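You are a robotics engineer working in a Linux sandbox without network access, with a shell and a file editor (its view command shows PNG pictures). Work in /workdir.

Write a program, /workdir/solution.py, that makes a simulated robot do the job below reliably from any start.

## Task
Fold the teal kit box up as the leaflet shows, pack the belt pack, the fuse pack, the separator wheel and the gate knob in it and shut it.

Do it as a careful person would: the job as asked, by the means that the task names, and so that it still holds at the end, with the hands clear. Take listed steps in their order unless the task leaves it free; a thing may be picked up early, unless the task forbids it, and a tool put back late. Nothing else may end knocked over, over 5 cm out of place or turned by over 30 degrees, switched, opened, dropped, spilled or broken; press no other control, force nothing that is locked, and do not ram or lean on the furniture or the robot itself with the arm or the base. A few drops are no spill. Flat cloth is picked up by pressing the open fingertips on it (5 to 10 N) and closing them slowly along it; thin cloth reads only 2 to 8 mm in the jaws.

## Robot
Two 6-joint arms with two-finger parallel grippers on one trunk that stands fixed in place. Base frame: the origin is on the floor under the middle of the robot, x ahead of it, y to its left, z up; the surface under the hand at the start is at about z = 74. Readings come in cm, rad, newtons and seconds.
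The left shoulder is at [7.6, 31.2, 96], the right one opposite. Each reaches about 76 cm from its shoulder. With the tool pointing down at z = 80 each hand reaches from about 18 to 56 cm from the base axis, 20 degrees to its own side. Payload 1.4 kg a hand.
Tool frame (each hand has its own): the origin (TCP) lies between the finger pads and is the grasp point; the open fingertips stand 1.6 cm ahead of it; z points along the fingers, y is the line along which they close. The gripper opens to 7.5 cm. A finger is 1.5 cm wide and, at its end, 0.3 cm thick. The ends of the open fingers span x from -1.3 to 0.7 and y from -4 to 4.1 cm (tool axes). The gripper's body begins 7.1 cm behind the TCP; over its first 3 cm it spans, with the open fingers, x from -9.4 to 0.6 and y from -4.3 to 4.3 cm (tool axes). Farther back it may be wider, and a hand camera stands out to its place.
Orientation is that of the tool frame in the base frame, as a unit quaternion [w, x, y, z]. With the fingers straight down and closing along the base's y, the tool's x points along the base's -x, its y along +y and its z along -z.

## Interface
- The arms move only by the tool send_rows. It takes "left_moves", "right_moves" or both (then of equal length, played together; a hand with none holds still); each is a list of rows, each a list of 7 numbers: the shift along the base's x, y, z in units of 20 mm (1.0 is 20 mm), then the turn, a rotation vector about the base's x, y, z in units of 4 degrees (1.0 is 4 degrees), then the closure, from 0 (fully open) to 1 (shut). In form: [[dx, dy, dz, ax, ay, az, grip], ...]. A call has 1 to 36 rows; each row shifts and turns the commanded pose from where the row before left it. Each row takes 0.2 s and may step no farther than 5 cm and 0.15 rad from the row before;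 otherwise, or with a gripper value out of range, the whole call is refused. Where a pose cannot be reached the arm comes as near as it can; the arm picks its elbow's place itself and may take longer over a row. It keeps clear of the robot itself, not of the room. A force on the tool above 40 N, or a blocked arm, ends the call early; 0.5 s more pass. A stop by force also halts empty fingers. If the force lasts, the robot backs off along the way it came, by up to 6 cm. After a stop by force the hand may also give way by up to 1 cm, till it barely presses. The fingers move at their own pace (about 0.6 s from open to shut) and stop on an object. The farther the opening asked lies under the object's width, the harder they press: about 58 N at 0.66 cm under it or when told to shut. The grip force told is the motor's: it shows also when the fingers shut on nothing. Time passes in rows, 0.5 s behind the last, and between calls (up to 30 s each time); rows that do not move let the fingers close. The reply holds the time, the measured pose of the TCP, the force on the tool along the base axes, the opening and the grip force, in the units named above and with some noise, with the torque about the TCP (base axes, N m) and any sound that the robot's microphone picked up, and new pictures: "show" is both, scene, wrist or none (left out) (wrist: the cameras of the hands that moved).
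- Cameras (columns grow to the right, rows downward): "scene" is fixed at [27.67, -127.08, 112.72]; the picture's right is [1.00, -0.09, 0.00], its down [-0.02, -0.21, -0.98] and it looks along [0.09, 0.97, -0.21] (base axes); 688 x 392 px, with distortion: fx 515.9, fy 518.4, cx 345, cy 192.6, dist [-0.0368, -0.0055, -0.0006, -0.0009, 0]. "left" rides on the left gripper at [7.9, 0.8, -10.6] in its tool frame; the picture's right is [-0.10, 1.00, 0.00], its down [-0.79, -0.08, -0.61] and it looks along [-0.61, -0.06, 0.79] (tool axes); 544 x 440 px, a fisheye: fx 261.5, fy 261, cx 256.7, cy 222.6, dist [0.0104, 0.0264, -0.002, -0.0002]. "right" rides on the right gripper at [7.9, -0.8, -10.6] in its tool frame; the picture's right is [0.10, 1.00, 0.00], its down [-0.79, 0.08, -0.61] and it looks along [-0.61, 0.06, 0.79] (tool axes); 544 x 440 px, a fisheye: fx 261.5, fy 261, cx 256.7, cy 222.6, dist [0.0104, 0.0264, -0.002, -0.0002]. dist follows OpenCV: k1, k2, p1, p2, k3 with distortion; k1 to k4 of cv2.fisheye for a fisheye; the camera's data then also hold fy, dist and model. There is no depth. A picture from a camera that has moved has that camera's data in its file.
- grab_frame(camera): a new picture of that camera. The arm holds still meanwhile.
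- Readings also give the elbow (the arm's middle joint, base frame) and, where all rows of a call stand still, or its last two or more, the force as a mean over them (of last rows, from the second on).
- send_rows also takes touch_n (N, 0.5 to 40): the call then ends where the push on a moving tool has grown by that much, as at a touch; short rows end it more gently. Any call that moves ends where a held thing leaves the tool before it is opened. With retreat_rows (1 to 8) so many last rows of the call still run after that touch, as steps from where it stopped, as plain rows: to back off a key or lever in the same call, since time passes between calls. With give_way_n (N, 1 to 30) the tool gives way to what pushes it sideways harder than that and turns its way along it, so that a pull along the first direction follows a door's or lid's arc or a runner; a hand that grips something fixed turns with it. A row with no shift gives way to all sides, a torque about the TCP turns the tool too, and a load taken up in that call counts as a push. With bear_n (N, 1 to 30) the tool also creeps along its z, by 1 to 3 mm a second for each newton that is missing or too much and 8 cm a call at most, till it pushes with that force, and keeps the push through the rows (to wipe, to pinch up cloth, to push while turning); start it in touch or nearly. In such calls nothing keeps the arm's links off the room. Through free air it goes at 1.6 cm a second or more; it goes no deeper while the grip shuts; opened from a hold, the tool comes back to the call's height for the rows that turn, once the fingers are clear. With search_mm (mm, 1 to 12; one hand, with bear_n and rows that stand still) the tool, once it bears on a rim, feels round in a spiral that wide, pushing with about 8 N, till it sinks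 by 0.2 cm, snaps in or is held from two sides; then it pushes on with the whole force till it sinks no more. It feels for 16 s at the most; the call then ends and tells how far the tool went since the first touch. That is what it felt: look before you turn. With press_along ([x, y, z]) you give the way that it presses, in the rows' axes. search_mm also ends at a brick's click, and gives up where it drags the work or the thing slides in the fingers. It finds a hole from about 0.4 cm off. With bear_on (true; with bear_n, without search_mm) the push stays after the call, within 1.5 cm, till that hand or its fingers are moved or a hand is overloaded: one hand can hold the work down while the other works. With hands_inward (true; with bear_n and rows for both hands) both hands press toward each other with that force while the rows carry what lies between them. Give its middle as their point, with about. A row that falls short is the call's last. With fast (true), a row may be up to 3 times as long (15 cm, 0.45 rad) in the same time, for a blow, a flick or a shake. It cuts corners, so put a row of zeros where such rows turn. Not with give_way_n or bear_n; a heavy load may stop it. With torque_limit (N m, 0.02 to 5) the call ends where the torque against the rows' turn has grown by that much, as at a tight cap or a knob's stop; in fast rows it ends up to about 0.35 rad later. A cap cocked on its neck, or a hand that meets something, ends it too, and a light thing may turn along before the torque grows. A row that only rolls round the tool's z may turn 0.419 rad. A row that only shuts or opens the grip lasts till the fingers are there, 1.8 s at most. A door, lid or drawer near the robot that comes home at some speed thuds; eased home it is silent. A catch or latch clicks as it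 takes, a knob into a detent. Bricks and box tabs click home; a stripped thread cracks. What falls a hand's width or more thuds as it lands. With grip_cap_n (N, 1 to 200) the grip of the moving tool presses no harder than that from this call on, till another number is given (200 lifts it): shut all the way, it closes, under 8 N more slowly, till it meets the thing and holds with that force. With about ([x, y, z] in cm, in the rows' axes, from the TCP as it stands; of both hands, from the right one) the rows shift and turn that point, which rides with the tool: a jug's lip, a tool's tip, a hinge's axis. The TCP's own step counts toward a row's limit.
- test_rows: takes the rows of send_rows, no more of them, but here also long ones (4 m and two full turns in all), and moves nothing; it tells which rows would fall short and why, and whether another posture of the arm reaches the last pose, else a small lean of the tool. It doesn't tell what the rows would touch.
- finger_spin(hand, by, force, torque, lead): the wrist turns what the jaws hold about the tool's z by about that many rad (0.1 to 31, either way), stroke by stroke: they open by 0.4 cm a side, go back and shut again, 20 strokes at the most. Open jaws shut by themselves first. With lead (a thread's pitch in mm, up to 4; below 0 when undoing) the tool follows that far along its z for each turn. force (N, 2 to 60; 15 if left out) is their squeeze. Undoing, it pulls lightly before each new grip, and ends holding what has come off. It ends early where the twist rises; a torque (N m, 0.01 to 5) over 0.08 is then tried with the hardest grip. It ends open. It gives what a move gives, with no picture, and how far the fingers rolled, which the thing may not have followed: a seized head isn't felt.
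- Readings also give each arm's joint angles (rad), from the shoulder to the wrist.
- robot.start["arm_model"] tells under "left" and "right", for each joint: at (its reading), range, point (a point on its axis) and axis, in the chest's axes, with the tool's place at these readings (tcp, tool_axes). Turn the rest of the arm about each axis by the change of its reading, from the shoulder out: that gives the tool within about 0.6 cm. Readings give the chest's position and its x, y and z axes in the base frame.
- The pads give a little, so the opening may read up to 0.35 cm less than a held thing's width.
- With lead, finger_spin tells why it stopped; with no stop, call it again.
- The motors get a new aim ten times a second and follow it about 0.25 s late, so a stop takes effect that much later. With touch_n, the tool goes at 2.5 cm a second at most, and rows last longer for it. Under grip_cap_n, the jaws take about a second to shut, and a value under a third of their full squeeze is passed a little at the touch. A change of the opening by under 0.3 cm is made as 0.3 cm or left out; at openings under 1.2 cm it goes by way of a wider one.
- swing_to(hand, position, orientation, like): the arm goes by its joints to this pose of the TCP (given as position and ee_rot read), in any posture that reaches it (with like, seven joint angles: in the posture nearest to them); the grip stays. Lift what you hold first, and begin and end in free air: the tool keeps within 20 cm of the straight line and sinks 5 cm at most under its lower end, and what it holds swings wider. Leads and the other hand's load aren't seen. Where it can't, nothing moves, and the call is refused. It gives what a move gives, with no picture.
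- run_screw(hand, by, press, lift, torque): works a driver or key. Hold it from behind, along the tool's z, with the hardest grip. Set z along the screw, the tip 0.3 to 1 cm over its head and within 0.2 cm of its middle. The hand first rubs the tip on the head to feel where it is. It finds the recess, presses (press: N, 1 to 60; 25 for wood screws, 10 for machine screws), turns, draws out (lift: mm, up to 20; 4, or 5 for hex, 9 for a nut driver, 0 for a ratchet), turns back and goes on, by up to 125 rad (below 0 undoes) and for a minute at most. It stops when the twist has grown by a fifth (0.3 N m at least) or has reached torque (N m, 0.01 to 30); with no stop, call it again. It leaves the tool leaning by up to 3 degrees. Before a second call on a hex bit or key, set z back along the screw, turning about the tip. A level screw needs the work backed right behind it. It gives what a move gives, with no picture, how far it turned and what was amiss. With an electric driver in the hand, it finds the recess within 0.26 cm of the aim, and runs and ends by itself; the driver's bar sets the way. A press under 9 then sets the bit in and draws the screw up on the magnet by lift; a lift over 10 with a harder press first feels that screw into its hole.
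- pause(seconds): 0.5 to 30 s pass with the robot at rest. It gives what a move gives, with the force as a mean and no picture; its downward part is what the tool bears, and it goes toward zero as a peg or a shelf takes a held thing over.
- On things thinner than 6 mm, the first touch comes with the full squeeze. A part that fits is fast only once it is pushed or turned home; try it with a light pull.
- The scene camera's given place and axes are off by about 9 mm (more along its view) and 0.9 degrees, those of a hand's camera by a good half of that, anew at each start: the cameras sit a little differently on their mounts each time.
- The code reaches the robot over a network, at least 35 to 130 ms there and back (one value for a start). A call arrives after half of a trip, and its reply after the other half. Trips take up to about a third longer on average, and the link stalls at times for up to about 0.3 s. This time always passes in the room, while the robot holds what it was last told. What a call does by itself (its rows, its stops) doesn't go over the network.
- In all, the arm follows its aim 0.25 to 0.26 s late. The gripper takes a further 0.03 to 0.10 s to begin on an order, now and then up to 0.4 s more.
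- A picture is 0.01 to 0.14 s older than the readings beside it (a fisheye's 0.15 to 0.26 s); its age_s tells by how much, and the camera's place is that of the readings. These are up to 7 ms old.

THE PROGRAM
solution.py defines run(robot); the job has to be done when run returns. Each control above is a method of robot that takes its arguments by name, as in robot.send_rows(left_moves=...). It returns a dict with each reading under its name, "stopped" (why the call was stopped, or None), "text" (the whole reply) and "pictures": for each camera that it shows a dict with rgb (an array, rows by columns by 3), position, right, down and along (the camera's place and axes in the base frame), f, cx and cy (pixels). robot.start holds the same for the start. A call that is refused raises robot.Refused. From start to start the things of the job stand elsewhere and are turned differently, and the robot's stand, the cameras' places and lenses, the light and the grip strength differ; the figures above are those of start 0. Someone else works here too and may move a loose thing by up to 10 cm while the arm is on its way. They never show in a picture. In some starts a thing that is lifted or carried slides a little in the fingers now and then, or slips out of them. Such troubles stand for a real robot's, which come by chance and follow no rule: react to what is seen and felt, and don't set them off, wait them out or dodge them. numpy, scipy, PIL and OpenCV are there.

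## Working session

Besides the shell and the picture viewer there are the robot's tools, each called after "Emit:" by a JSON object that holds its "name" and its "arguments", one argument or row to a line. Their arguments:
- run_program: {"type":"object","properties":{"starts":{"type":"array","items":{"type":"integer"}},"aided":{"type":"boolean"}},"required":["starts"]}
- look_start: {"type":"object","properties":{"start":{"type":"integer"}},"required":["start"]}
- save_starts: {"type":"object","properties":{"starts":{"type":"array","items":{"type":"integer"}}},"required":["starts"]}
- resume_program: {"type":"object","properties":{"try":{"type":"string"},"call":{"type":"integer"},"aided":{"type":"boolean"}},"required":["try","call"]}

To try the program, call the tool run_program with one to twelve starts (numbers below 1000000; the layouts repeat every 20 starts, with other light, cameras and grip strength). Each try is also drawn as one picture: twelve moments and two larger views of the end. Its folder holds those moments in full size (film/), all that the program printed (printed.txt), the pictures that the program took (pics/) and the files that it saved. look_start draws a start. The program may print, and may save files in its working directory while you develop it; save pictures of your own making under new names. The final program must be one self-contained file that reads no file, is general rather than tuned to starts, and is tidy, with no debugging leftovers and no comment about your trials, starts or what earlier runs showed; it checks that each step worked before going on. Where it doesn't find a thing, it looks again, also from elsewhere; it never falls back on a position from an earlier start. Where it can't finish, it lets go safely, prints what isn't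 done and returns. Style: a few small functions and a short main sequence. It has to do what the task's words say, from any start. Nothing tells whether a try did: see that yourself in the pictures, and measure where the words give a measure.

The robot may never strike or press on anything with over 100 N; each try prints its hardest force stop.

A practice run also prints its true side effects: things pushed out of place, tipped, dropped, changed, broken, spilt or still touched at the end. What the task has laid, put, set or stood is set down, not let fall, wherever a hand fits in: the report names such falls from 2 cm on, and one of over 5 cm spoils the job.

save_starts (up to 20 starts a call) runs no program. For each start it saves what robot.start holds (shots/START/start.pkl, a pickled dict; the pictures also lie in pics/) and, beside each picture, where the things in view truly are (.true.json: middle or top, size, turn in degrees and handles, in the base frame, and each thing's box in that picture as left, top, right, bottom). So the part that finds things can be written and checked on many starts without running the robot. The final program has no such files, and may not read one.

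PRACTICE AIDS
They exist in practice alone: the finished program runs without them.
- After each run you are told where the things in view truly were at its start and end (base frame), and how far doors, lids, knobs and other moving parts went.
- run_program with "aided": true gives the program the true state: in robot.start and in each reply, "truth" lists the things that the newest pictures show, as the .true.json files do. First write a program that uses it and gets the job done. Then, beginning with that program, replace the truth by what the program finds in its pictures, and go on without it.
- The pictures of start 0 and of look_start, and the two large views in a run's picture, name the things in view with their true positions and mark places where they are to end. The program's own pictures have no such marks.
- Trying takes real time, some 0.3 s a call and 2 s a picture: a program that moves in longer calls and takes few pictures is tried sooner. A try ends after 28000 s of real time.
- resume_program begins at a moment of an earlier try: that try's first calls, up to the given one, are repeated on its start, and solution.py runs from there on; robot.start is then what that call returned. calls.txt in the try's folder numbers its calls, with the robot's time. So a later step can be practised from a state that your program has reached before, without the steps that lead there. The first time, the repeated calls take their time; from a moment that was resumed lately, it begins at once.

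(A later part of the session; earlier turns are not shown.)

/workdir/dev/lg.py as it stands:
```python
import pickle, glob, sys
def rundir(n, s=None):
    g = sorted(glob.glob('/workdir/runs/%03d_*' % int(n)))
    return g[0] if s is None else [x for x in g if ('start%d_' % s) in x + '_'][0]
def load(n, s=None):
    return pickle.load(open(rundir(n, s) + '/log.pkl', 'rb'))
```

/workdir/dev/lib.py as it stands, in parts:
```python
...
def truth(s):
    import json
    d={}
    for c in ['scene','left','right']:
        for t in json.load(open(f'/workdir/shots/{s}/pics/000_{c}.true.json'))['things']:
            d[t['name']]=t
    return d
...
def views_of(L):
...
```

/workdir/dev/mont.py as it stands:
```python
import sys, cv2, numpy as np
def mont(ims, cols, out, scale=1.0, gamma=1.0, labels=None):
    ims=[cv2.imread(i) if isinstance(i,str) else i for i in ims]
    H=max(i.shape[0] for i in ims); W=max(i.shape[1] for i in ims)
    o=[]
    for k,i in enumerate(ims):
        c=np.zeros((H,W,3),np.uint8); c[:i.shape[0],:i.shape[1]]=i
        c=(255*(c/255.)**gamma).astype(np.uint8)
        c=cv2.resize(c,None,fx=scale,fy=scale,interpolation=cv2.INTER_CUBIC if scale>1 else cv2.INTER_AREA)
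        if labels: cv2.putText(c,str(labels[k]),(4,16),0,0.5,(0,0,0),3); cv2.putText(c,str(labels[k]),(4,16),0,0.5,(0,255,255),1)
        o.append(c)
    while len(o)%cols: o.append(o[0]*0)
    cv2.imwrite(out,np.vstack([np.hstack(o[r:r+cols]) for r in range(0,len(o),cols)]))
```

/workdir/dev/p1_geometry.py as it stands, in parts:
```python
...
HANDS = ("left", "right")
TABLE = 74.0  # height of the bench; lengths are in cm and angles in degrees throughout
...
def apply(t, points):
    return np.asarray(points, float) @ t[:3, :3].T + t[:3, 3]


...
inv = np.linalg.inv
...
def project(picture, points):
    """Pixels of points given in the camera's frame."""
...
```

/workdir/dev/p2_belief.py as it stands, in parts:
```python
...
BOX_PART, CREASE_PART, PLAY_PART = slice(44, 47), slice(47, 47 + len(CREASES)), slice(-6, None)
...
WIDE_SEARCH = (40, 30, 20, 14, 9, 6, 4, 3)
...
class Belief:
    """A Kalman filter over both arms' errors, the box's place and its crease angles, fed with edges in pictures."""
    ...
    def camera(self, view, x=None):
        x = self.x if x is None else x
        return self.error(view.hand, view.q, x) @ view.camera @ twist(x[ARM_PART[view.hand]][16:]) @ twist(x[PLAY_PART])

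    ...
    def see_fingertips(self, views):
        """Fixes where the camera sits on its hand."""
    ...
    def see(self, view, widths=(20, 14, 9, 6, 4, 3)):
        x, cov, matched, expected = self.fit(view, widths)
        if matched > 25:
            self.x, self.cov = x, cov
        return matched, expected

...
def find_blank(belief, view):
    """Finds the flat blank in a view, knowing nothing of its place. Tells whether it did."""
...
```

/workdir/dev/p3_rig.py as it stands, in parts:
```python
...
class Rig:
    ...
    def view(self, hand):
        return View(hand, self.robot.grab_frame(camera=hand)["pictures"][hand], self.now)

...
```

```bash
cd /workdir/dev; cat > t20.py <<'E'
from lib import *
import sys
L=load(53,int(sys.argv[1])); V=views_of(L)
mont([v.picture['rgb'][::-1,::-1,::-1] for v in V],4,'/tmp/a.png',0.8,1,[f"{i//2} {v.hand}" for i,v in enumerate(V)])
E
python3 t20.py 12
```

```text
(no output)
```

View /tmp/a.png

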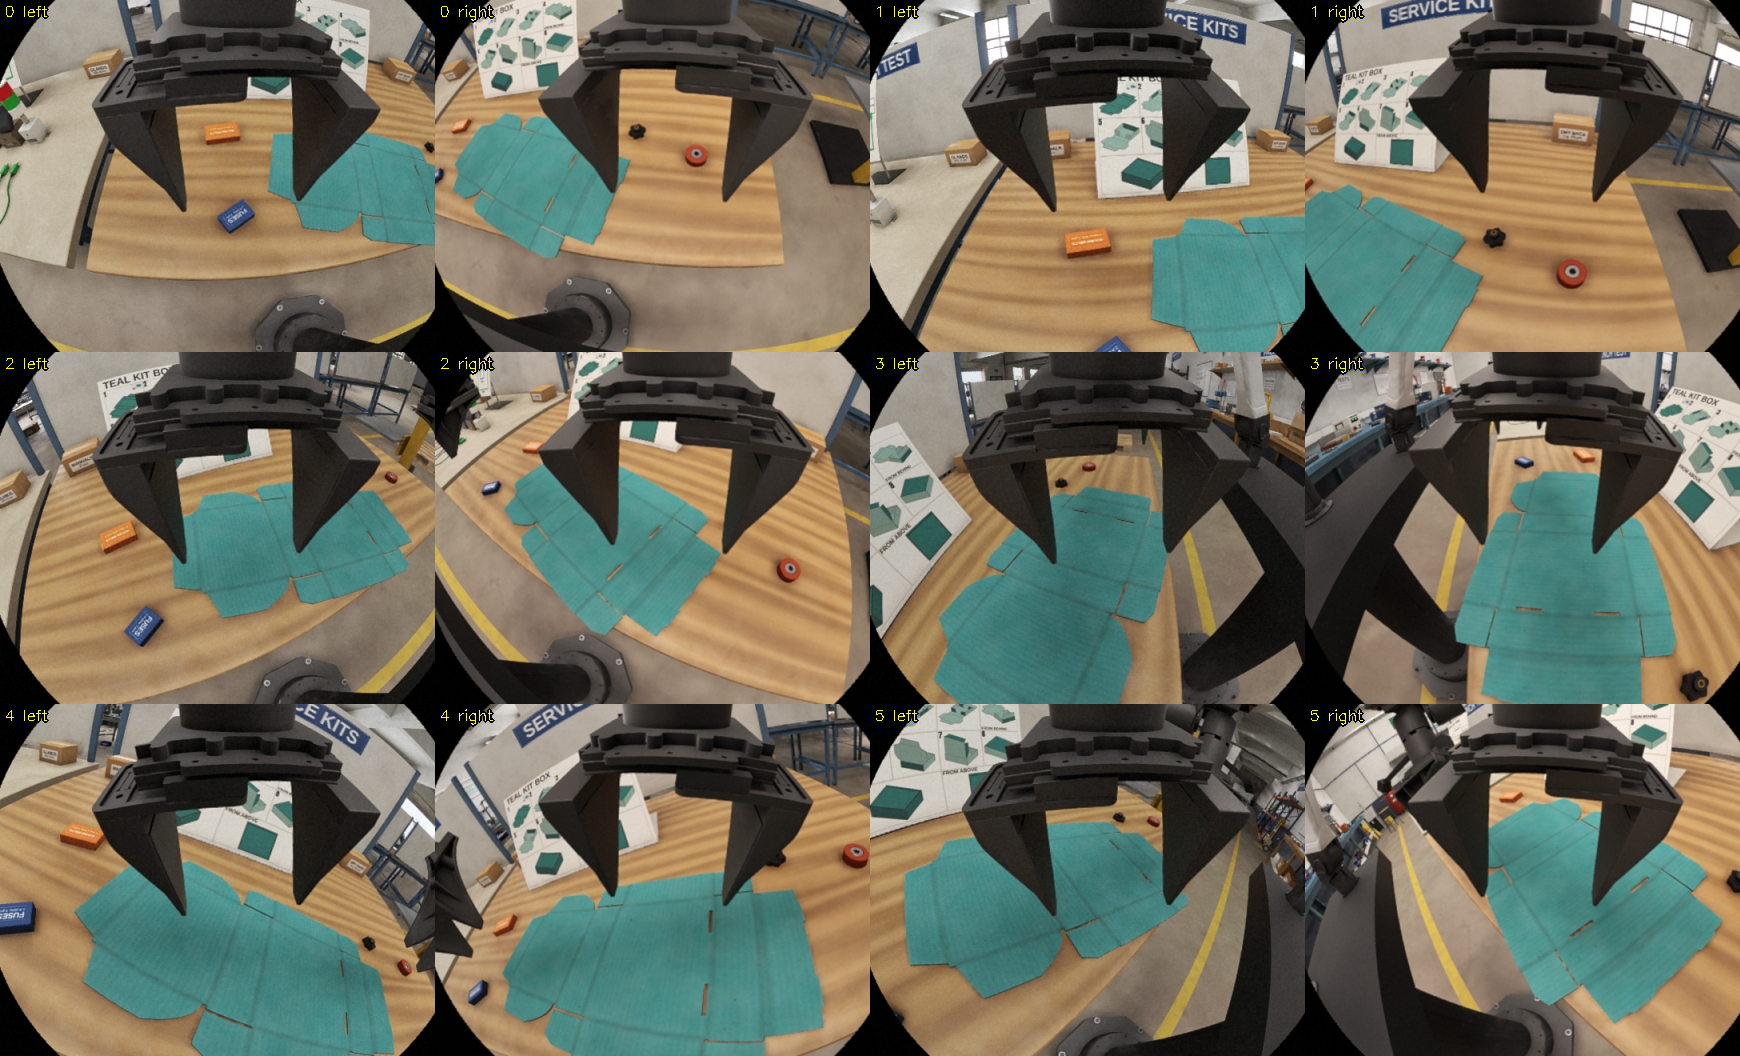

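```bash
cd /workdir/dev; cat > t21.py <<'E'
from lib import *
import sys
def ortho(B,view,z,step):
    gx,gy=np.meshgrid(np.arange(10,90,step),np.arange(-70,70,step),indexing="ij")
    px=project(view.picture,apply(inv(B.camera(view)),np.stack([gx,gy,np.full_like(gx,z)],-1))).astype(np.float32)
    return cv2.remap(view.rgb,px[...,0],px[...,1],cv2.INTER_LINEAR)
def calibrated(s,n=53):
    L=load(n,s); V=views_of(L); B=Belief(L[0][2])
    for h in HANDS: B.see_fingertips([v for v in V if v.hand==h])
    first=next(v for v in V[4:] if find_blank(B,v))
    res=[B.see(v,WIDE_SEARCH) for v in V if v is not first]
    return B,V,res
if __name__=="__main__":
    D={}
    for s in 2,4,5,10,12,14,15:
        t=time.time(); B,V,res=calibrated(s); D[s]=(B.x,B.cov)
        print(s,B.x[BOX_PART],truth(s)['teal kit box']['centre'],' '.join('%d/%d'%r for r in res),round(time.time()-t,1))
        T=truth(s)
        for v in V:
            o=ortho(B,v,74.9,0.25)+1; f=np.log(np.stack([o[...,0]/o[...,1],o[...,2]/o[...,1],o.max(-1)],-1))
            w=(f[...,0]>0.12)&(f[...,0]<0.45)&(f[...,1]<-0.2)&(f[...,1]>-0.7)&(o.max(-1)>0.5*v.white)
            wood=np.median(f[w],0); lo,hi=np.percentile(f[w]-wood,[3,97],axis=0)
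            if s in (2,12) and v.i<12: print('   ',v.hand,wood,lo,hi,round(v.white))
    pickle.dump(D,open('cal53.pkl','wb'))
E
python3 t21.py
```

```text
2 [34.67 -1.68 -3.69] [35.8, -1.5, 74.1] 238/230 248/256 103/103 105/111 269/278 209/204 234/244 163/162 167/177 214/211 250/263 5.4
    left [ 0.3  -0.45  5.21] [-0.1  -0.06 -0.43] [0.07 0.19 0.13] 209
    right [ 0.25 -0.39  5.18] [-0.12 -0.1  -0.38] [0.08 0.19 0.12] 194
    left [ 0.31 -0.45  5.23] [-0.13 -0.06 -0.44] [0.07 0.21 0.14] 215
    right [ 0.28 -0.44  5.12] [-0.13 -0.07 -0.42] [0.08 0.24 0.15] 192
    left [ 0.29 -0.44  5.32] [-0.12 -0.08 -0.5 ] [0.08 0.22 0.14] 225
4 [ 32.56 -13.94 -14.51] [33.3, -13.9, 74.1] 195/188 283/289 89/89 114/112 220/228 273/265 219/212 175/174 164/164 266/254 210/209 5.5
5 [ 46.59 -11.43  37.52] [46.4, -11.5, 74.1] 242/240 264/268 118/120 154/163 274/277 252/247 243/249 214/215 197/202 236/222 246/248 5.5
10 [46.48  1.17 16.7 ] [47.8, 1.0, 74.1] 249/250 193/201 156/154 135/147 254/264 203/202 238/249 215/204 226/234 200/194 217/233 5.4
12 [ 44.65  -9.28 -13.84] [45.2, -8.7, 74.1] 187/185 243/252 151/150 151/156 233/246 220/219 236/220 233/222 239/251 246/242 223/229 5.1
    left [ 0.23 -0.41  5.17] [-0.06 -0.06 -0.34] [0.06 0.13 0.1 ] 190
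    right [ 0.24 -0.37  5.25] [-0.07 -0.09 -0.45] [0.07 0.1  0.11] 198
    left [ 0.23 -0.41  5.19] [-0.06 -0.05 -0.3 ] [0.07 0.14 0.09] 196
    right [ 0.25 -0.41  5.21] [-0.05 -0.05 -0.32] [0.07 0.11 0.09] 195
    left [ 0.22 -0.39  5.16] [-0.08 -0.08 -0.47] [0.06 0.16 0.1 ] 183
14 [ 36.36 -18.71 -11.86] [37.0, -19.0, 74.1] 175/170 271/278 105/105 144/142 233/240 243/242 197/195 184/184 161/161 257/259 179/175 5.2
15 [38.75 -4.88  9.19] [39.1, -5.3, 74.1] 261/255 220/221 117/116 103/103 271/285 214/214 229/233 196/194 176/189 234/229 253/268 5.3
```

```bash
cd /workdir/dev; cat > t22.py <<'E'
from lib import *
import sys
ITEMS = {"belt pack": (7.5, 4.5), "fuse pack": (5.5, 3.5), "separator wheel": (4.4, 4.4), "gate knob": (4.0, 4.0)}
CELL = 0.25
BENCH = np.stack(np.meshgrid(np.arange(10, 90, CELL), np.arange(-70, 70, CELL), indexing="ij"), -1)
def colour_maps(belief, view, z):
    pixels = project(view.picture, apply(inv(belief.camera(view)), np.dstack([BENCH, np.full(BENCH.shape[:2], z)])))
    rgb = cv2.remap(view.rgb, np.float32(pixels), None, cv2.INTER_LINEAR) + 4
    tint = np.log(np.dstack([rgb[..., 0] / rgb[..., 1], rgb[..., 2] / rgb[..., 1], rgb.max(-1) / view.white]))
    woody = (np.abs(tint - (0.27, -0.45, 0)) < (0.17, 0.23, 0.7)).all(-1)
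    red, blue, light = np.moveaxis(tint - np.median(np.r_[tint[woody], [(0.26, -0.4, -0.1)]], 0), -1, 0)
    teal = (red < -0.5) & (blue < 0.55) & (blue - red>0.75)
    return {"wood": (np.abs(red) < 0.11) & (np.abs(blue) < 0.14) & (light > -0.6), "teal": teal,
            "belt pack": (red - blue > 0.3) & (blue < -0.1) & (red < 0.6), "fuse pack": (blue > 0.58) & (red < -0.3),
            "separator wheel": (red > 0.4) & (red + blue > 0.4), "gate knob": (light < -0.7) & (red < 0) & (red > -0.45) & (blue < 0.55)}, rgb
def spot(belief, view):
    maps, rgb = colour_maps(belief, view, TABLE + 0.9)
    eye = belief.camera(view)[:3, 3]
    found = []
    for name, size in ITEMS.items():
        mask = cv2.morphologyEx(np.uint8(maps[name]), cv2.MORPH_CLOSE, np.ones((3, 3)))
        for contour in cv2.findContours(mask, cv2.RETR_EXTERNAL, cv2.CHAIN_APPROX_NONE)[0]:
            if len(contour) < 30: continue
            hull = cv2.convexHull(contour)
            centre, sides, angle = cv2.minAreaRect(BENCH[hull[:, 0, 1], hull[:, 0, 0]].astype(np.float32))
            slant = np.linalg.norm(centre - eye[:2]) / (eye[2] - TABLE)
            excess = np.sort(sides)[::-1] + CELL - size
            if slant > 1.6 or excess.min() < -0.9 or excess.max() > 0.7 + 2 * slant: continue
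            blob = cv2.fillConvexPoly(np.zeros_like(mask), hull, 1)
            ring = cv2.dilate(blob, np.ones((13, 13))) > cv2.dilate(blob, np.ones((7, 7)))
            found.append((name, np.array(centre), angle + 90 * (sides[0] < sides[1]), slant, excess, (maps["wood"] | maps["teal"])[ring].mean(), mask[blob > 0].mean()))
    return found, maps, rgb
if __name__=="__main__":
  D=pickle.load(open('cal53.pkl','rb')); ims=[]
  for s in D:
    L=load(53,s); V=views_of(L); B=Belief(L[0][2]); B.x,B.cov=D[s]; T=truth(s)
    off=B.x[44:46]-T['teal kit box']['centre'][:2]
    res={k:[] for k in ITEMS}; wood=0; teal=0
    for i,v in enumerate(V):
        found,maps,rgb=spot(B,v)
        for name,c,a,sl,ex,ring,fill in found:
            e=c-T[name]['centre'][:2]-off
            if np.linalg.norm(e)>3: print('   FALSE',s,i,name,c,round(sl,2),ex,round(ring,2),round(fill,2))
            else: res[name].append((sl,"%.1f:(%.1f,%.1f%s)r%.1f"%(sl,*e,",%.0f"%((a-T[name]['yaw']+90)%180-90) if 'pack' in name else '',ring)))
        maps,_=colour_maps(B,v,TABLE)
        wood=wood+maps['wood']; teal=teal+maps['teal']
    for k in res: print(s,k[:4],len(res[k]),*[r[1] for r in sorted(res[k])[:4]])
    ims.append(np.uint8(np.dstack([np.minimum(teal,3)*80,np.minimum(wood,3)*60,np.minimum(wood,3)*80]))[::-1,::-1])
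  mont(ims,3,'/tmp/a.png',1,1,list(D))
E
python3 t22.py
```

```text
2 belt 3 0.3:(0.4,-0.2,-2)r0.7 0.4:(0.2,-0.1,-0)r0.9 0.7:(0.3,0.1,-0)r1.0
2 fuse 2 0.6:(0.2,0.1,-1)r1.0 1.0:(0.6,-0.2,6)r0.5
2 sepa 4 0.3:(-0.1,-0.1)r1.0 0.3:(0.1,-0.3)r1.0 0.4:(-0.1,0.0)r0.9 0.8:(0.1,-0.5)r0.8
2 gate 4 0.9:(-0.1,0.1)r1.0 1.0:(-0.1,-0.5)r1.0 1.1:(-0.2,-0.1)r1.0 1.4:(0.2,-0.2)r1.0
4 belt 4 0.8:(0.0,-0.4,-2)r0.6 0.9:(0.3,-0.6,-1)r1.0 1.0:(0.1,-0.4,-3)r0.8 1.2:(0.1,-0.4,-1)r0.9
4 fuse 2 0.2:(0.1,0.0,1)r0.9 0.3:(0.0,-0.2,0)r0.9
4 sepa 2 0.9:(0.2,0.2)r1.0 1.0:(0.3,-0.1)r1.0
4 gate 0
5 belt 3 0.8:(0.3,-0.2,-0)r1.0 0.9:(0.2,-0.1,-0)r0.9 1.1:(0.3,0.1,-1)r1.0
5 fuse 4 0.9:(0.1,-0.3,-1)r1.0 1.1:(0.2,-0.5,-0)r1.0 1.1:(0.4,-0.0,-0)r0.8 1.4:(0.4,-0.4,-0)r1.0
5 sepa 3 1.0:(0.1,-0.1)r1.0 1.0:(-0.1,-0.5)r1.0 1.2:(0.1,-0.6)r1.0
5 gate 2 0.3:(-0.2,-0.1)r1.0 0.5:(-0.1,-0.2)r1.0
10 belt 2 1.1:(0.0,-0.1,1)r1.0 1.1:(-0.0,0.1,1)r1.0
10 fuse 4 0.4:(-0.2,-0.1,-0)r1.0 0.5:(-0.3,-0.0,1)r0.7 0.7:(-0.4,0.1,1)r1.0 1.3:(0.3,-0.2,9)r0.6
10 sepa 2 0.4:(0.3,-0.1)r1.0 0.5:(0.4,-0.3)r1.0
10 gate 3 0.5:(0.2,0.1)r1.0 0.6:(0.1,0.1)r0.8 0.8:(0.3,-0.4)r1.0
12 belt 4 0.8:(0.7,-0.6,-1)r1.0 0.9:(0.5,-0.4,-1)r1.0 1.0:(0.6,-0.2,-1)r0.9 1.6:(1.0,0.3,1)r0.8
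12 fuse 3 0.4:(0.4,-0.1,-0)r1.0 0.5:(0.5,0.1,-0)r1.0 0.9:(0.7,0.0,-0)r0.7
12 sepa 4 0.6:(0.0,-0.0)r1.0 0.7:(-0.2,-0.4)r1.0 0.8:(0.0,-0.5)r1.0 1.4:(-0.1,-0.8)r0.7
12 gate 0
14 belt 2 1.1:(0.0,-0.4,-1)r1.0 1.2:(-0.1,-0.3,-0)r1.0
14 fuse 7 0.1:(-0.3,-0.9,8)r0.6 0.4:(-0.1,-0.2,-0)r0.9 0.4:(-0.2,-0.3,-1)r0.9 0.5:(-0.1,-0.4,-0)r0.9
14 sepa 3 0.6:(0.3,-0.1)r1.0 0.6:(0.0,-0.4)r1.0 0.9:(0.2,-0.5)r1.0
14 gate 0
15 belt 3 0.9:(-0.2,-0.0,-0)r1.0 1.0:(-0.3,-0.1,-2)r1.0 1.2:(-0.5,-1.4,89)r0.6
15 fuse 5 0.9:(-0.2,-0.1,1)r1.0 1.1:(-0.0,0.1,2)r1.0 1.1:(0.1,-0.1,1)r1.0 1.3:(-0.1,-0.1,2)r1.0
15 sepa 4 0.4:(0.3,0.3)r1.0 0.6:(0.5,-0.2)r0.9 0.6:(0.3,0.0)r1.0 1.0:(0.4,-0.3)r1.0
15 gate 0
```

View /tmp/a.png

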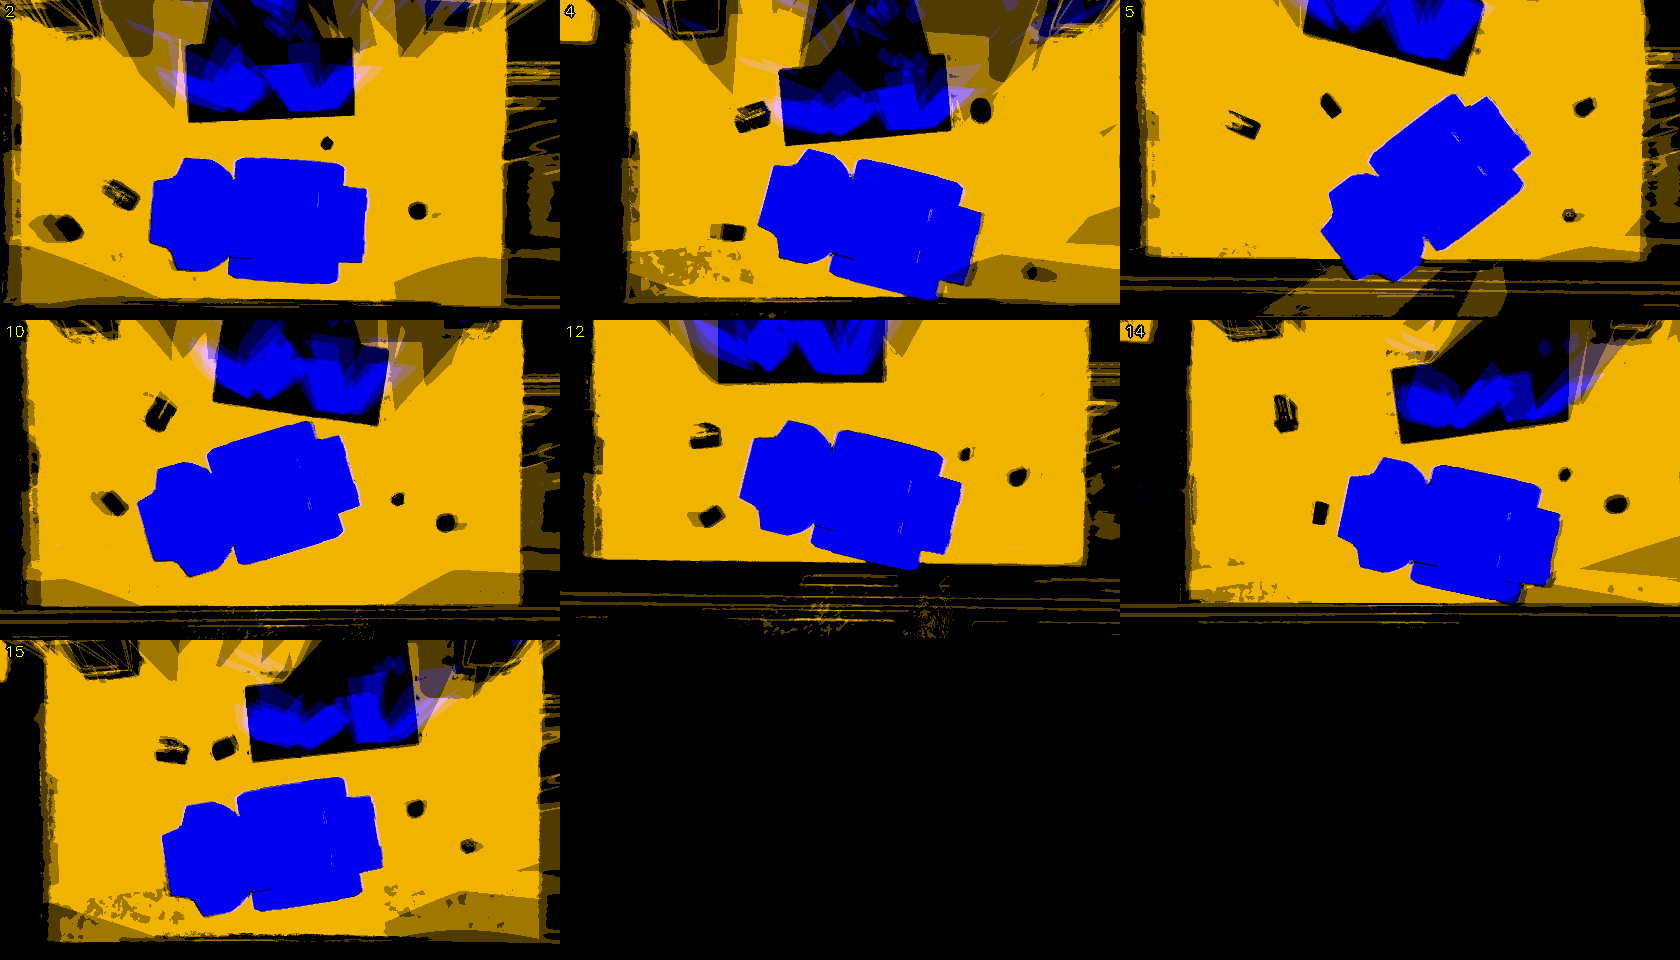

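```bash
cd /workdir/dev; cat > t23.py <<'E'
from t22 import *
D=pickle.load(open('cal53.pkl','rb')); ims=[]; lab=[]
for s in D:
    L=load(53,s); V=views_of(L); B=Belief(L[0][2]); B.x,B.cov=D[s]; T=truth(s)
    c=np.array(T['gate knob']['centre'][:2])+B.x[44:46]-T['teal kit box']['centre'][:2]
    i,j=np.int32((c-(10,-70))/CELL)
    for k in 1,3,5:
        v=V[k]; maps,rgb=colour_maps(B,v,74.9)
        crop=rgb[i-16:i+16,j-16:j+16]; m=maps['gate knob'][i-16:i+16,j-16:j+16]
        ims.append(np.hstack([np.uint8(crop.clip(0,255))[...,::-1],np.uint8(np.dstack([m]*3)*255)])); lab.append(f"{s}.{k}")
        w=np.median(rgb[maps['wood']],0); p=crop[11:21,11:21].reshape(-1,3)
        t=np.log(np.c_[p[:,0]/p[:,1],p[:,2]/p[:,1],p.max(1)])-np.log([w[0]/w[1],w[2]/w[1],w.max()])
        if k<5: print(s,k,np.percentile(t,[10,50,90],axis=0).T.round(2).tolist())
mont(ims,6,'/tmp/a.png',4,1,lab)
E
python3 t23.py
```

```text
2 1 [[-0.15, -0.08, -0.0], [0.02, 0.2, 0.29], [-1.99, -1.72, -0.71]]
2 3 [[-0.19, -0.12, -0.03], [0.09, 0.26, 0.33], [-2.22, -1.79, -1.13]]
4 1 [[-0.16, -0.15, -0.12], [0.26, 0.3, 0.31], [-0.6, -0.3, 0.05]]
4 3 [[-0.21, -0.21, -0.21], [0.39, 0.39, 0.39], [-3.86, -3.86, -3.86]]
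5 1 [[-0.14, -0.08, -0.01], [-0.04, 0.23, 0.3], [-1.33, -1.15, -0.36]]
5 3 [[-0.26, -0.26, -0.26], [0.4, 0.4, 0.4], [-3.8, -3.8, -3.8]]
10 1 [[-0.19, -0.1, 0.01], [-0.04, 0.23, 0.34], [-2.03, -1.75, -0.8]]
10 3 [[-0.22, -0.15, 0.0], [-0.07, 0.28, 0.36], [-1.73, -1.41, -0.59]]
12 1 [[-0.14, -0.07, 0.02], [-0.01, 0.23, 0.32], [-1.91, -1.59, -0.75]]
12 3 [[-0.16, -0.1, 0.01], [-0.03, 0.29, 0.36], [-2.09, -1.74, -0.92]]
14 1 [[-0.09, -0.02, 0.04], [-0.01, 0.2, 0.3], [-1.82, -1.62, -0.93]]
14 3 [[-0.12, -0.06, 0.05], [0.01, 0.26, 0.33], [-1.87, -1.6, -0.83]]
15 1 [[-0.12, -0.05, 0.05], [-0.03, 0.23, 0.31], [-1.44, -1.17, -0.46]]
15 3 [[-0.22, -0.22, -0.22], [0.42, 0.42, 0.42], [-3.85, -3.85, -3.85]]
```

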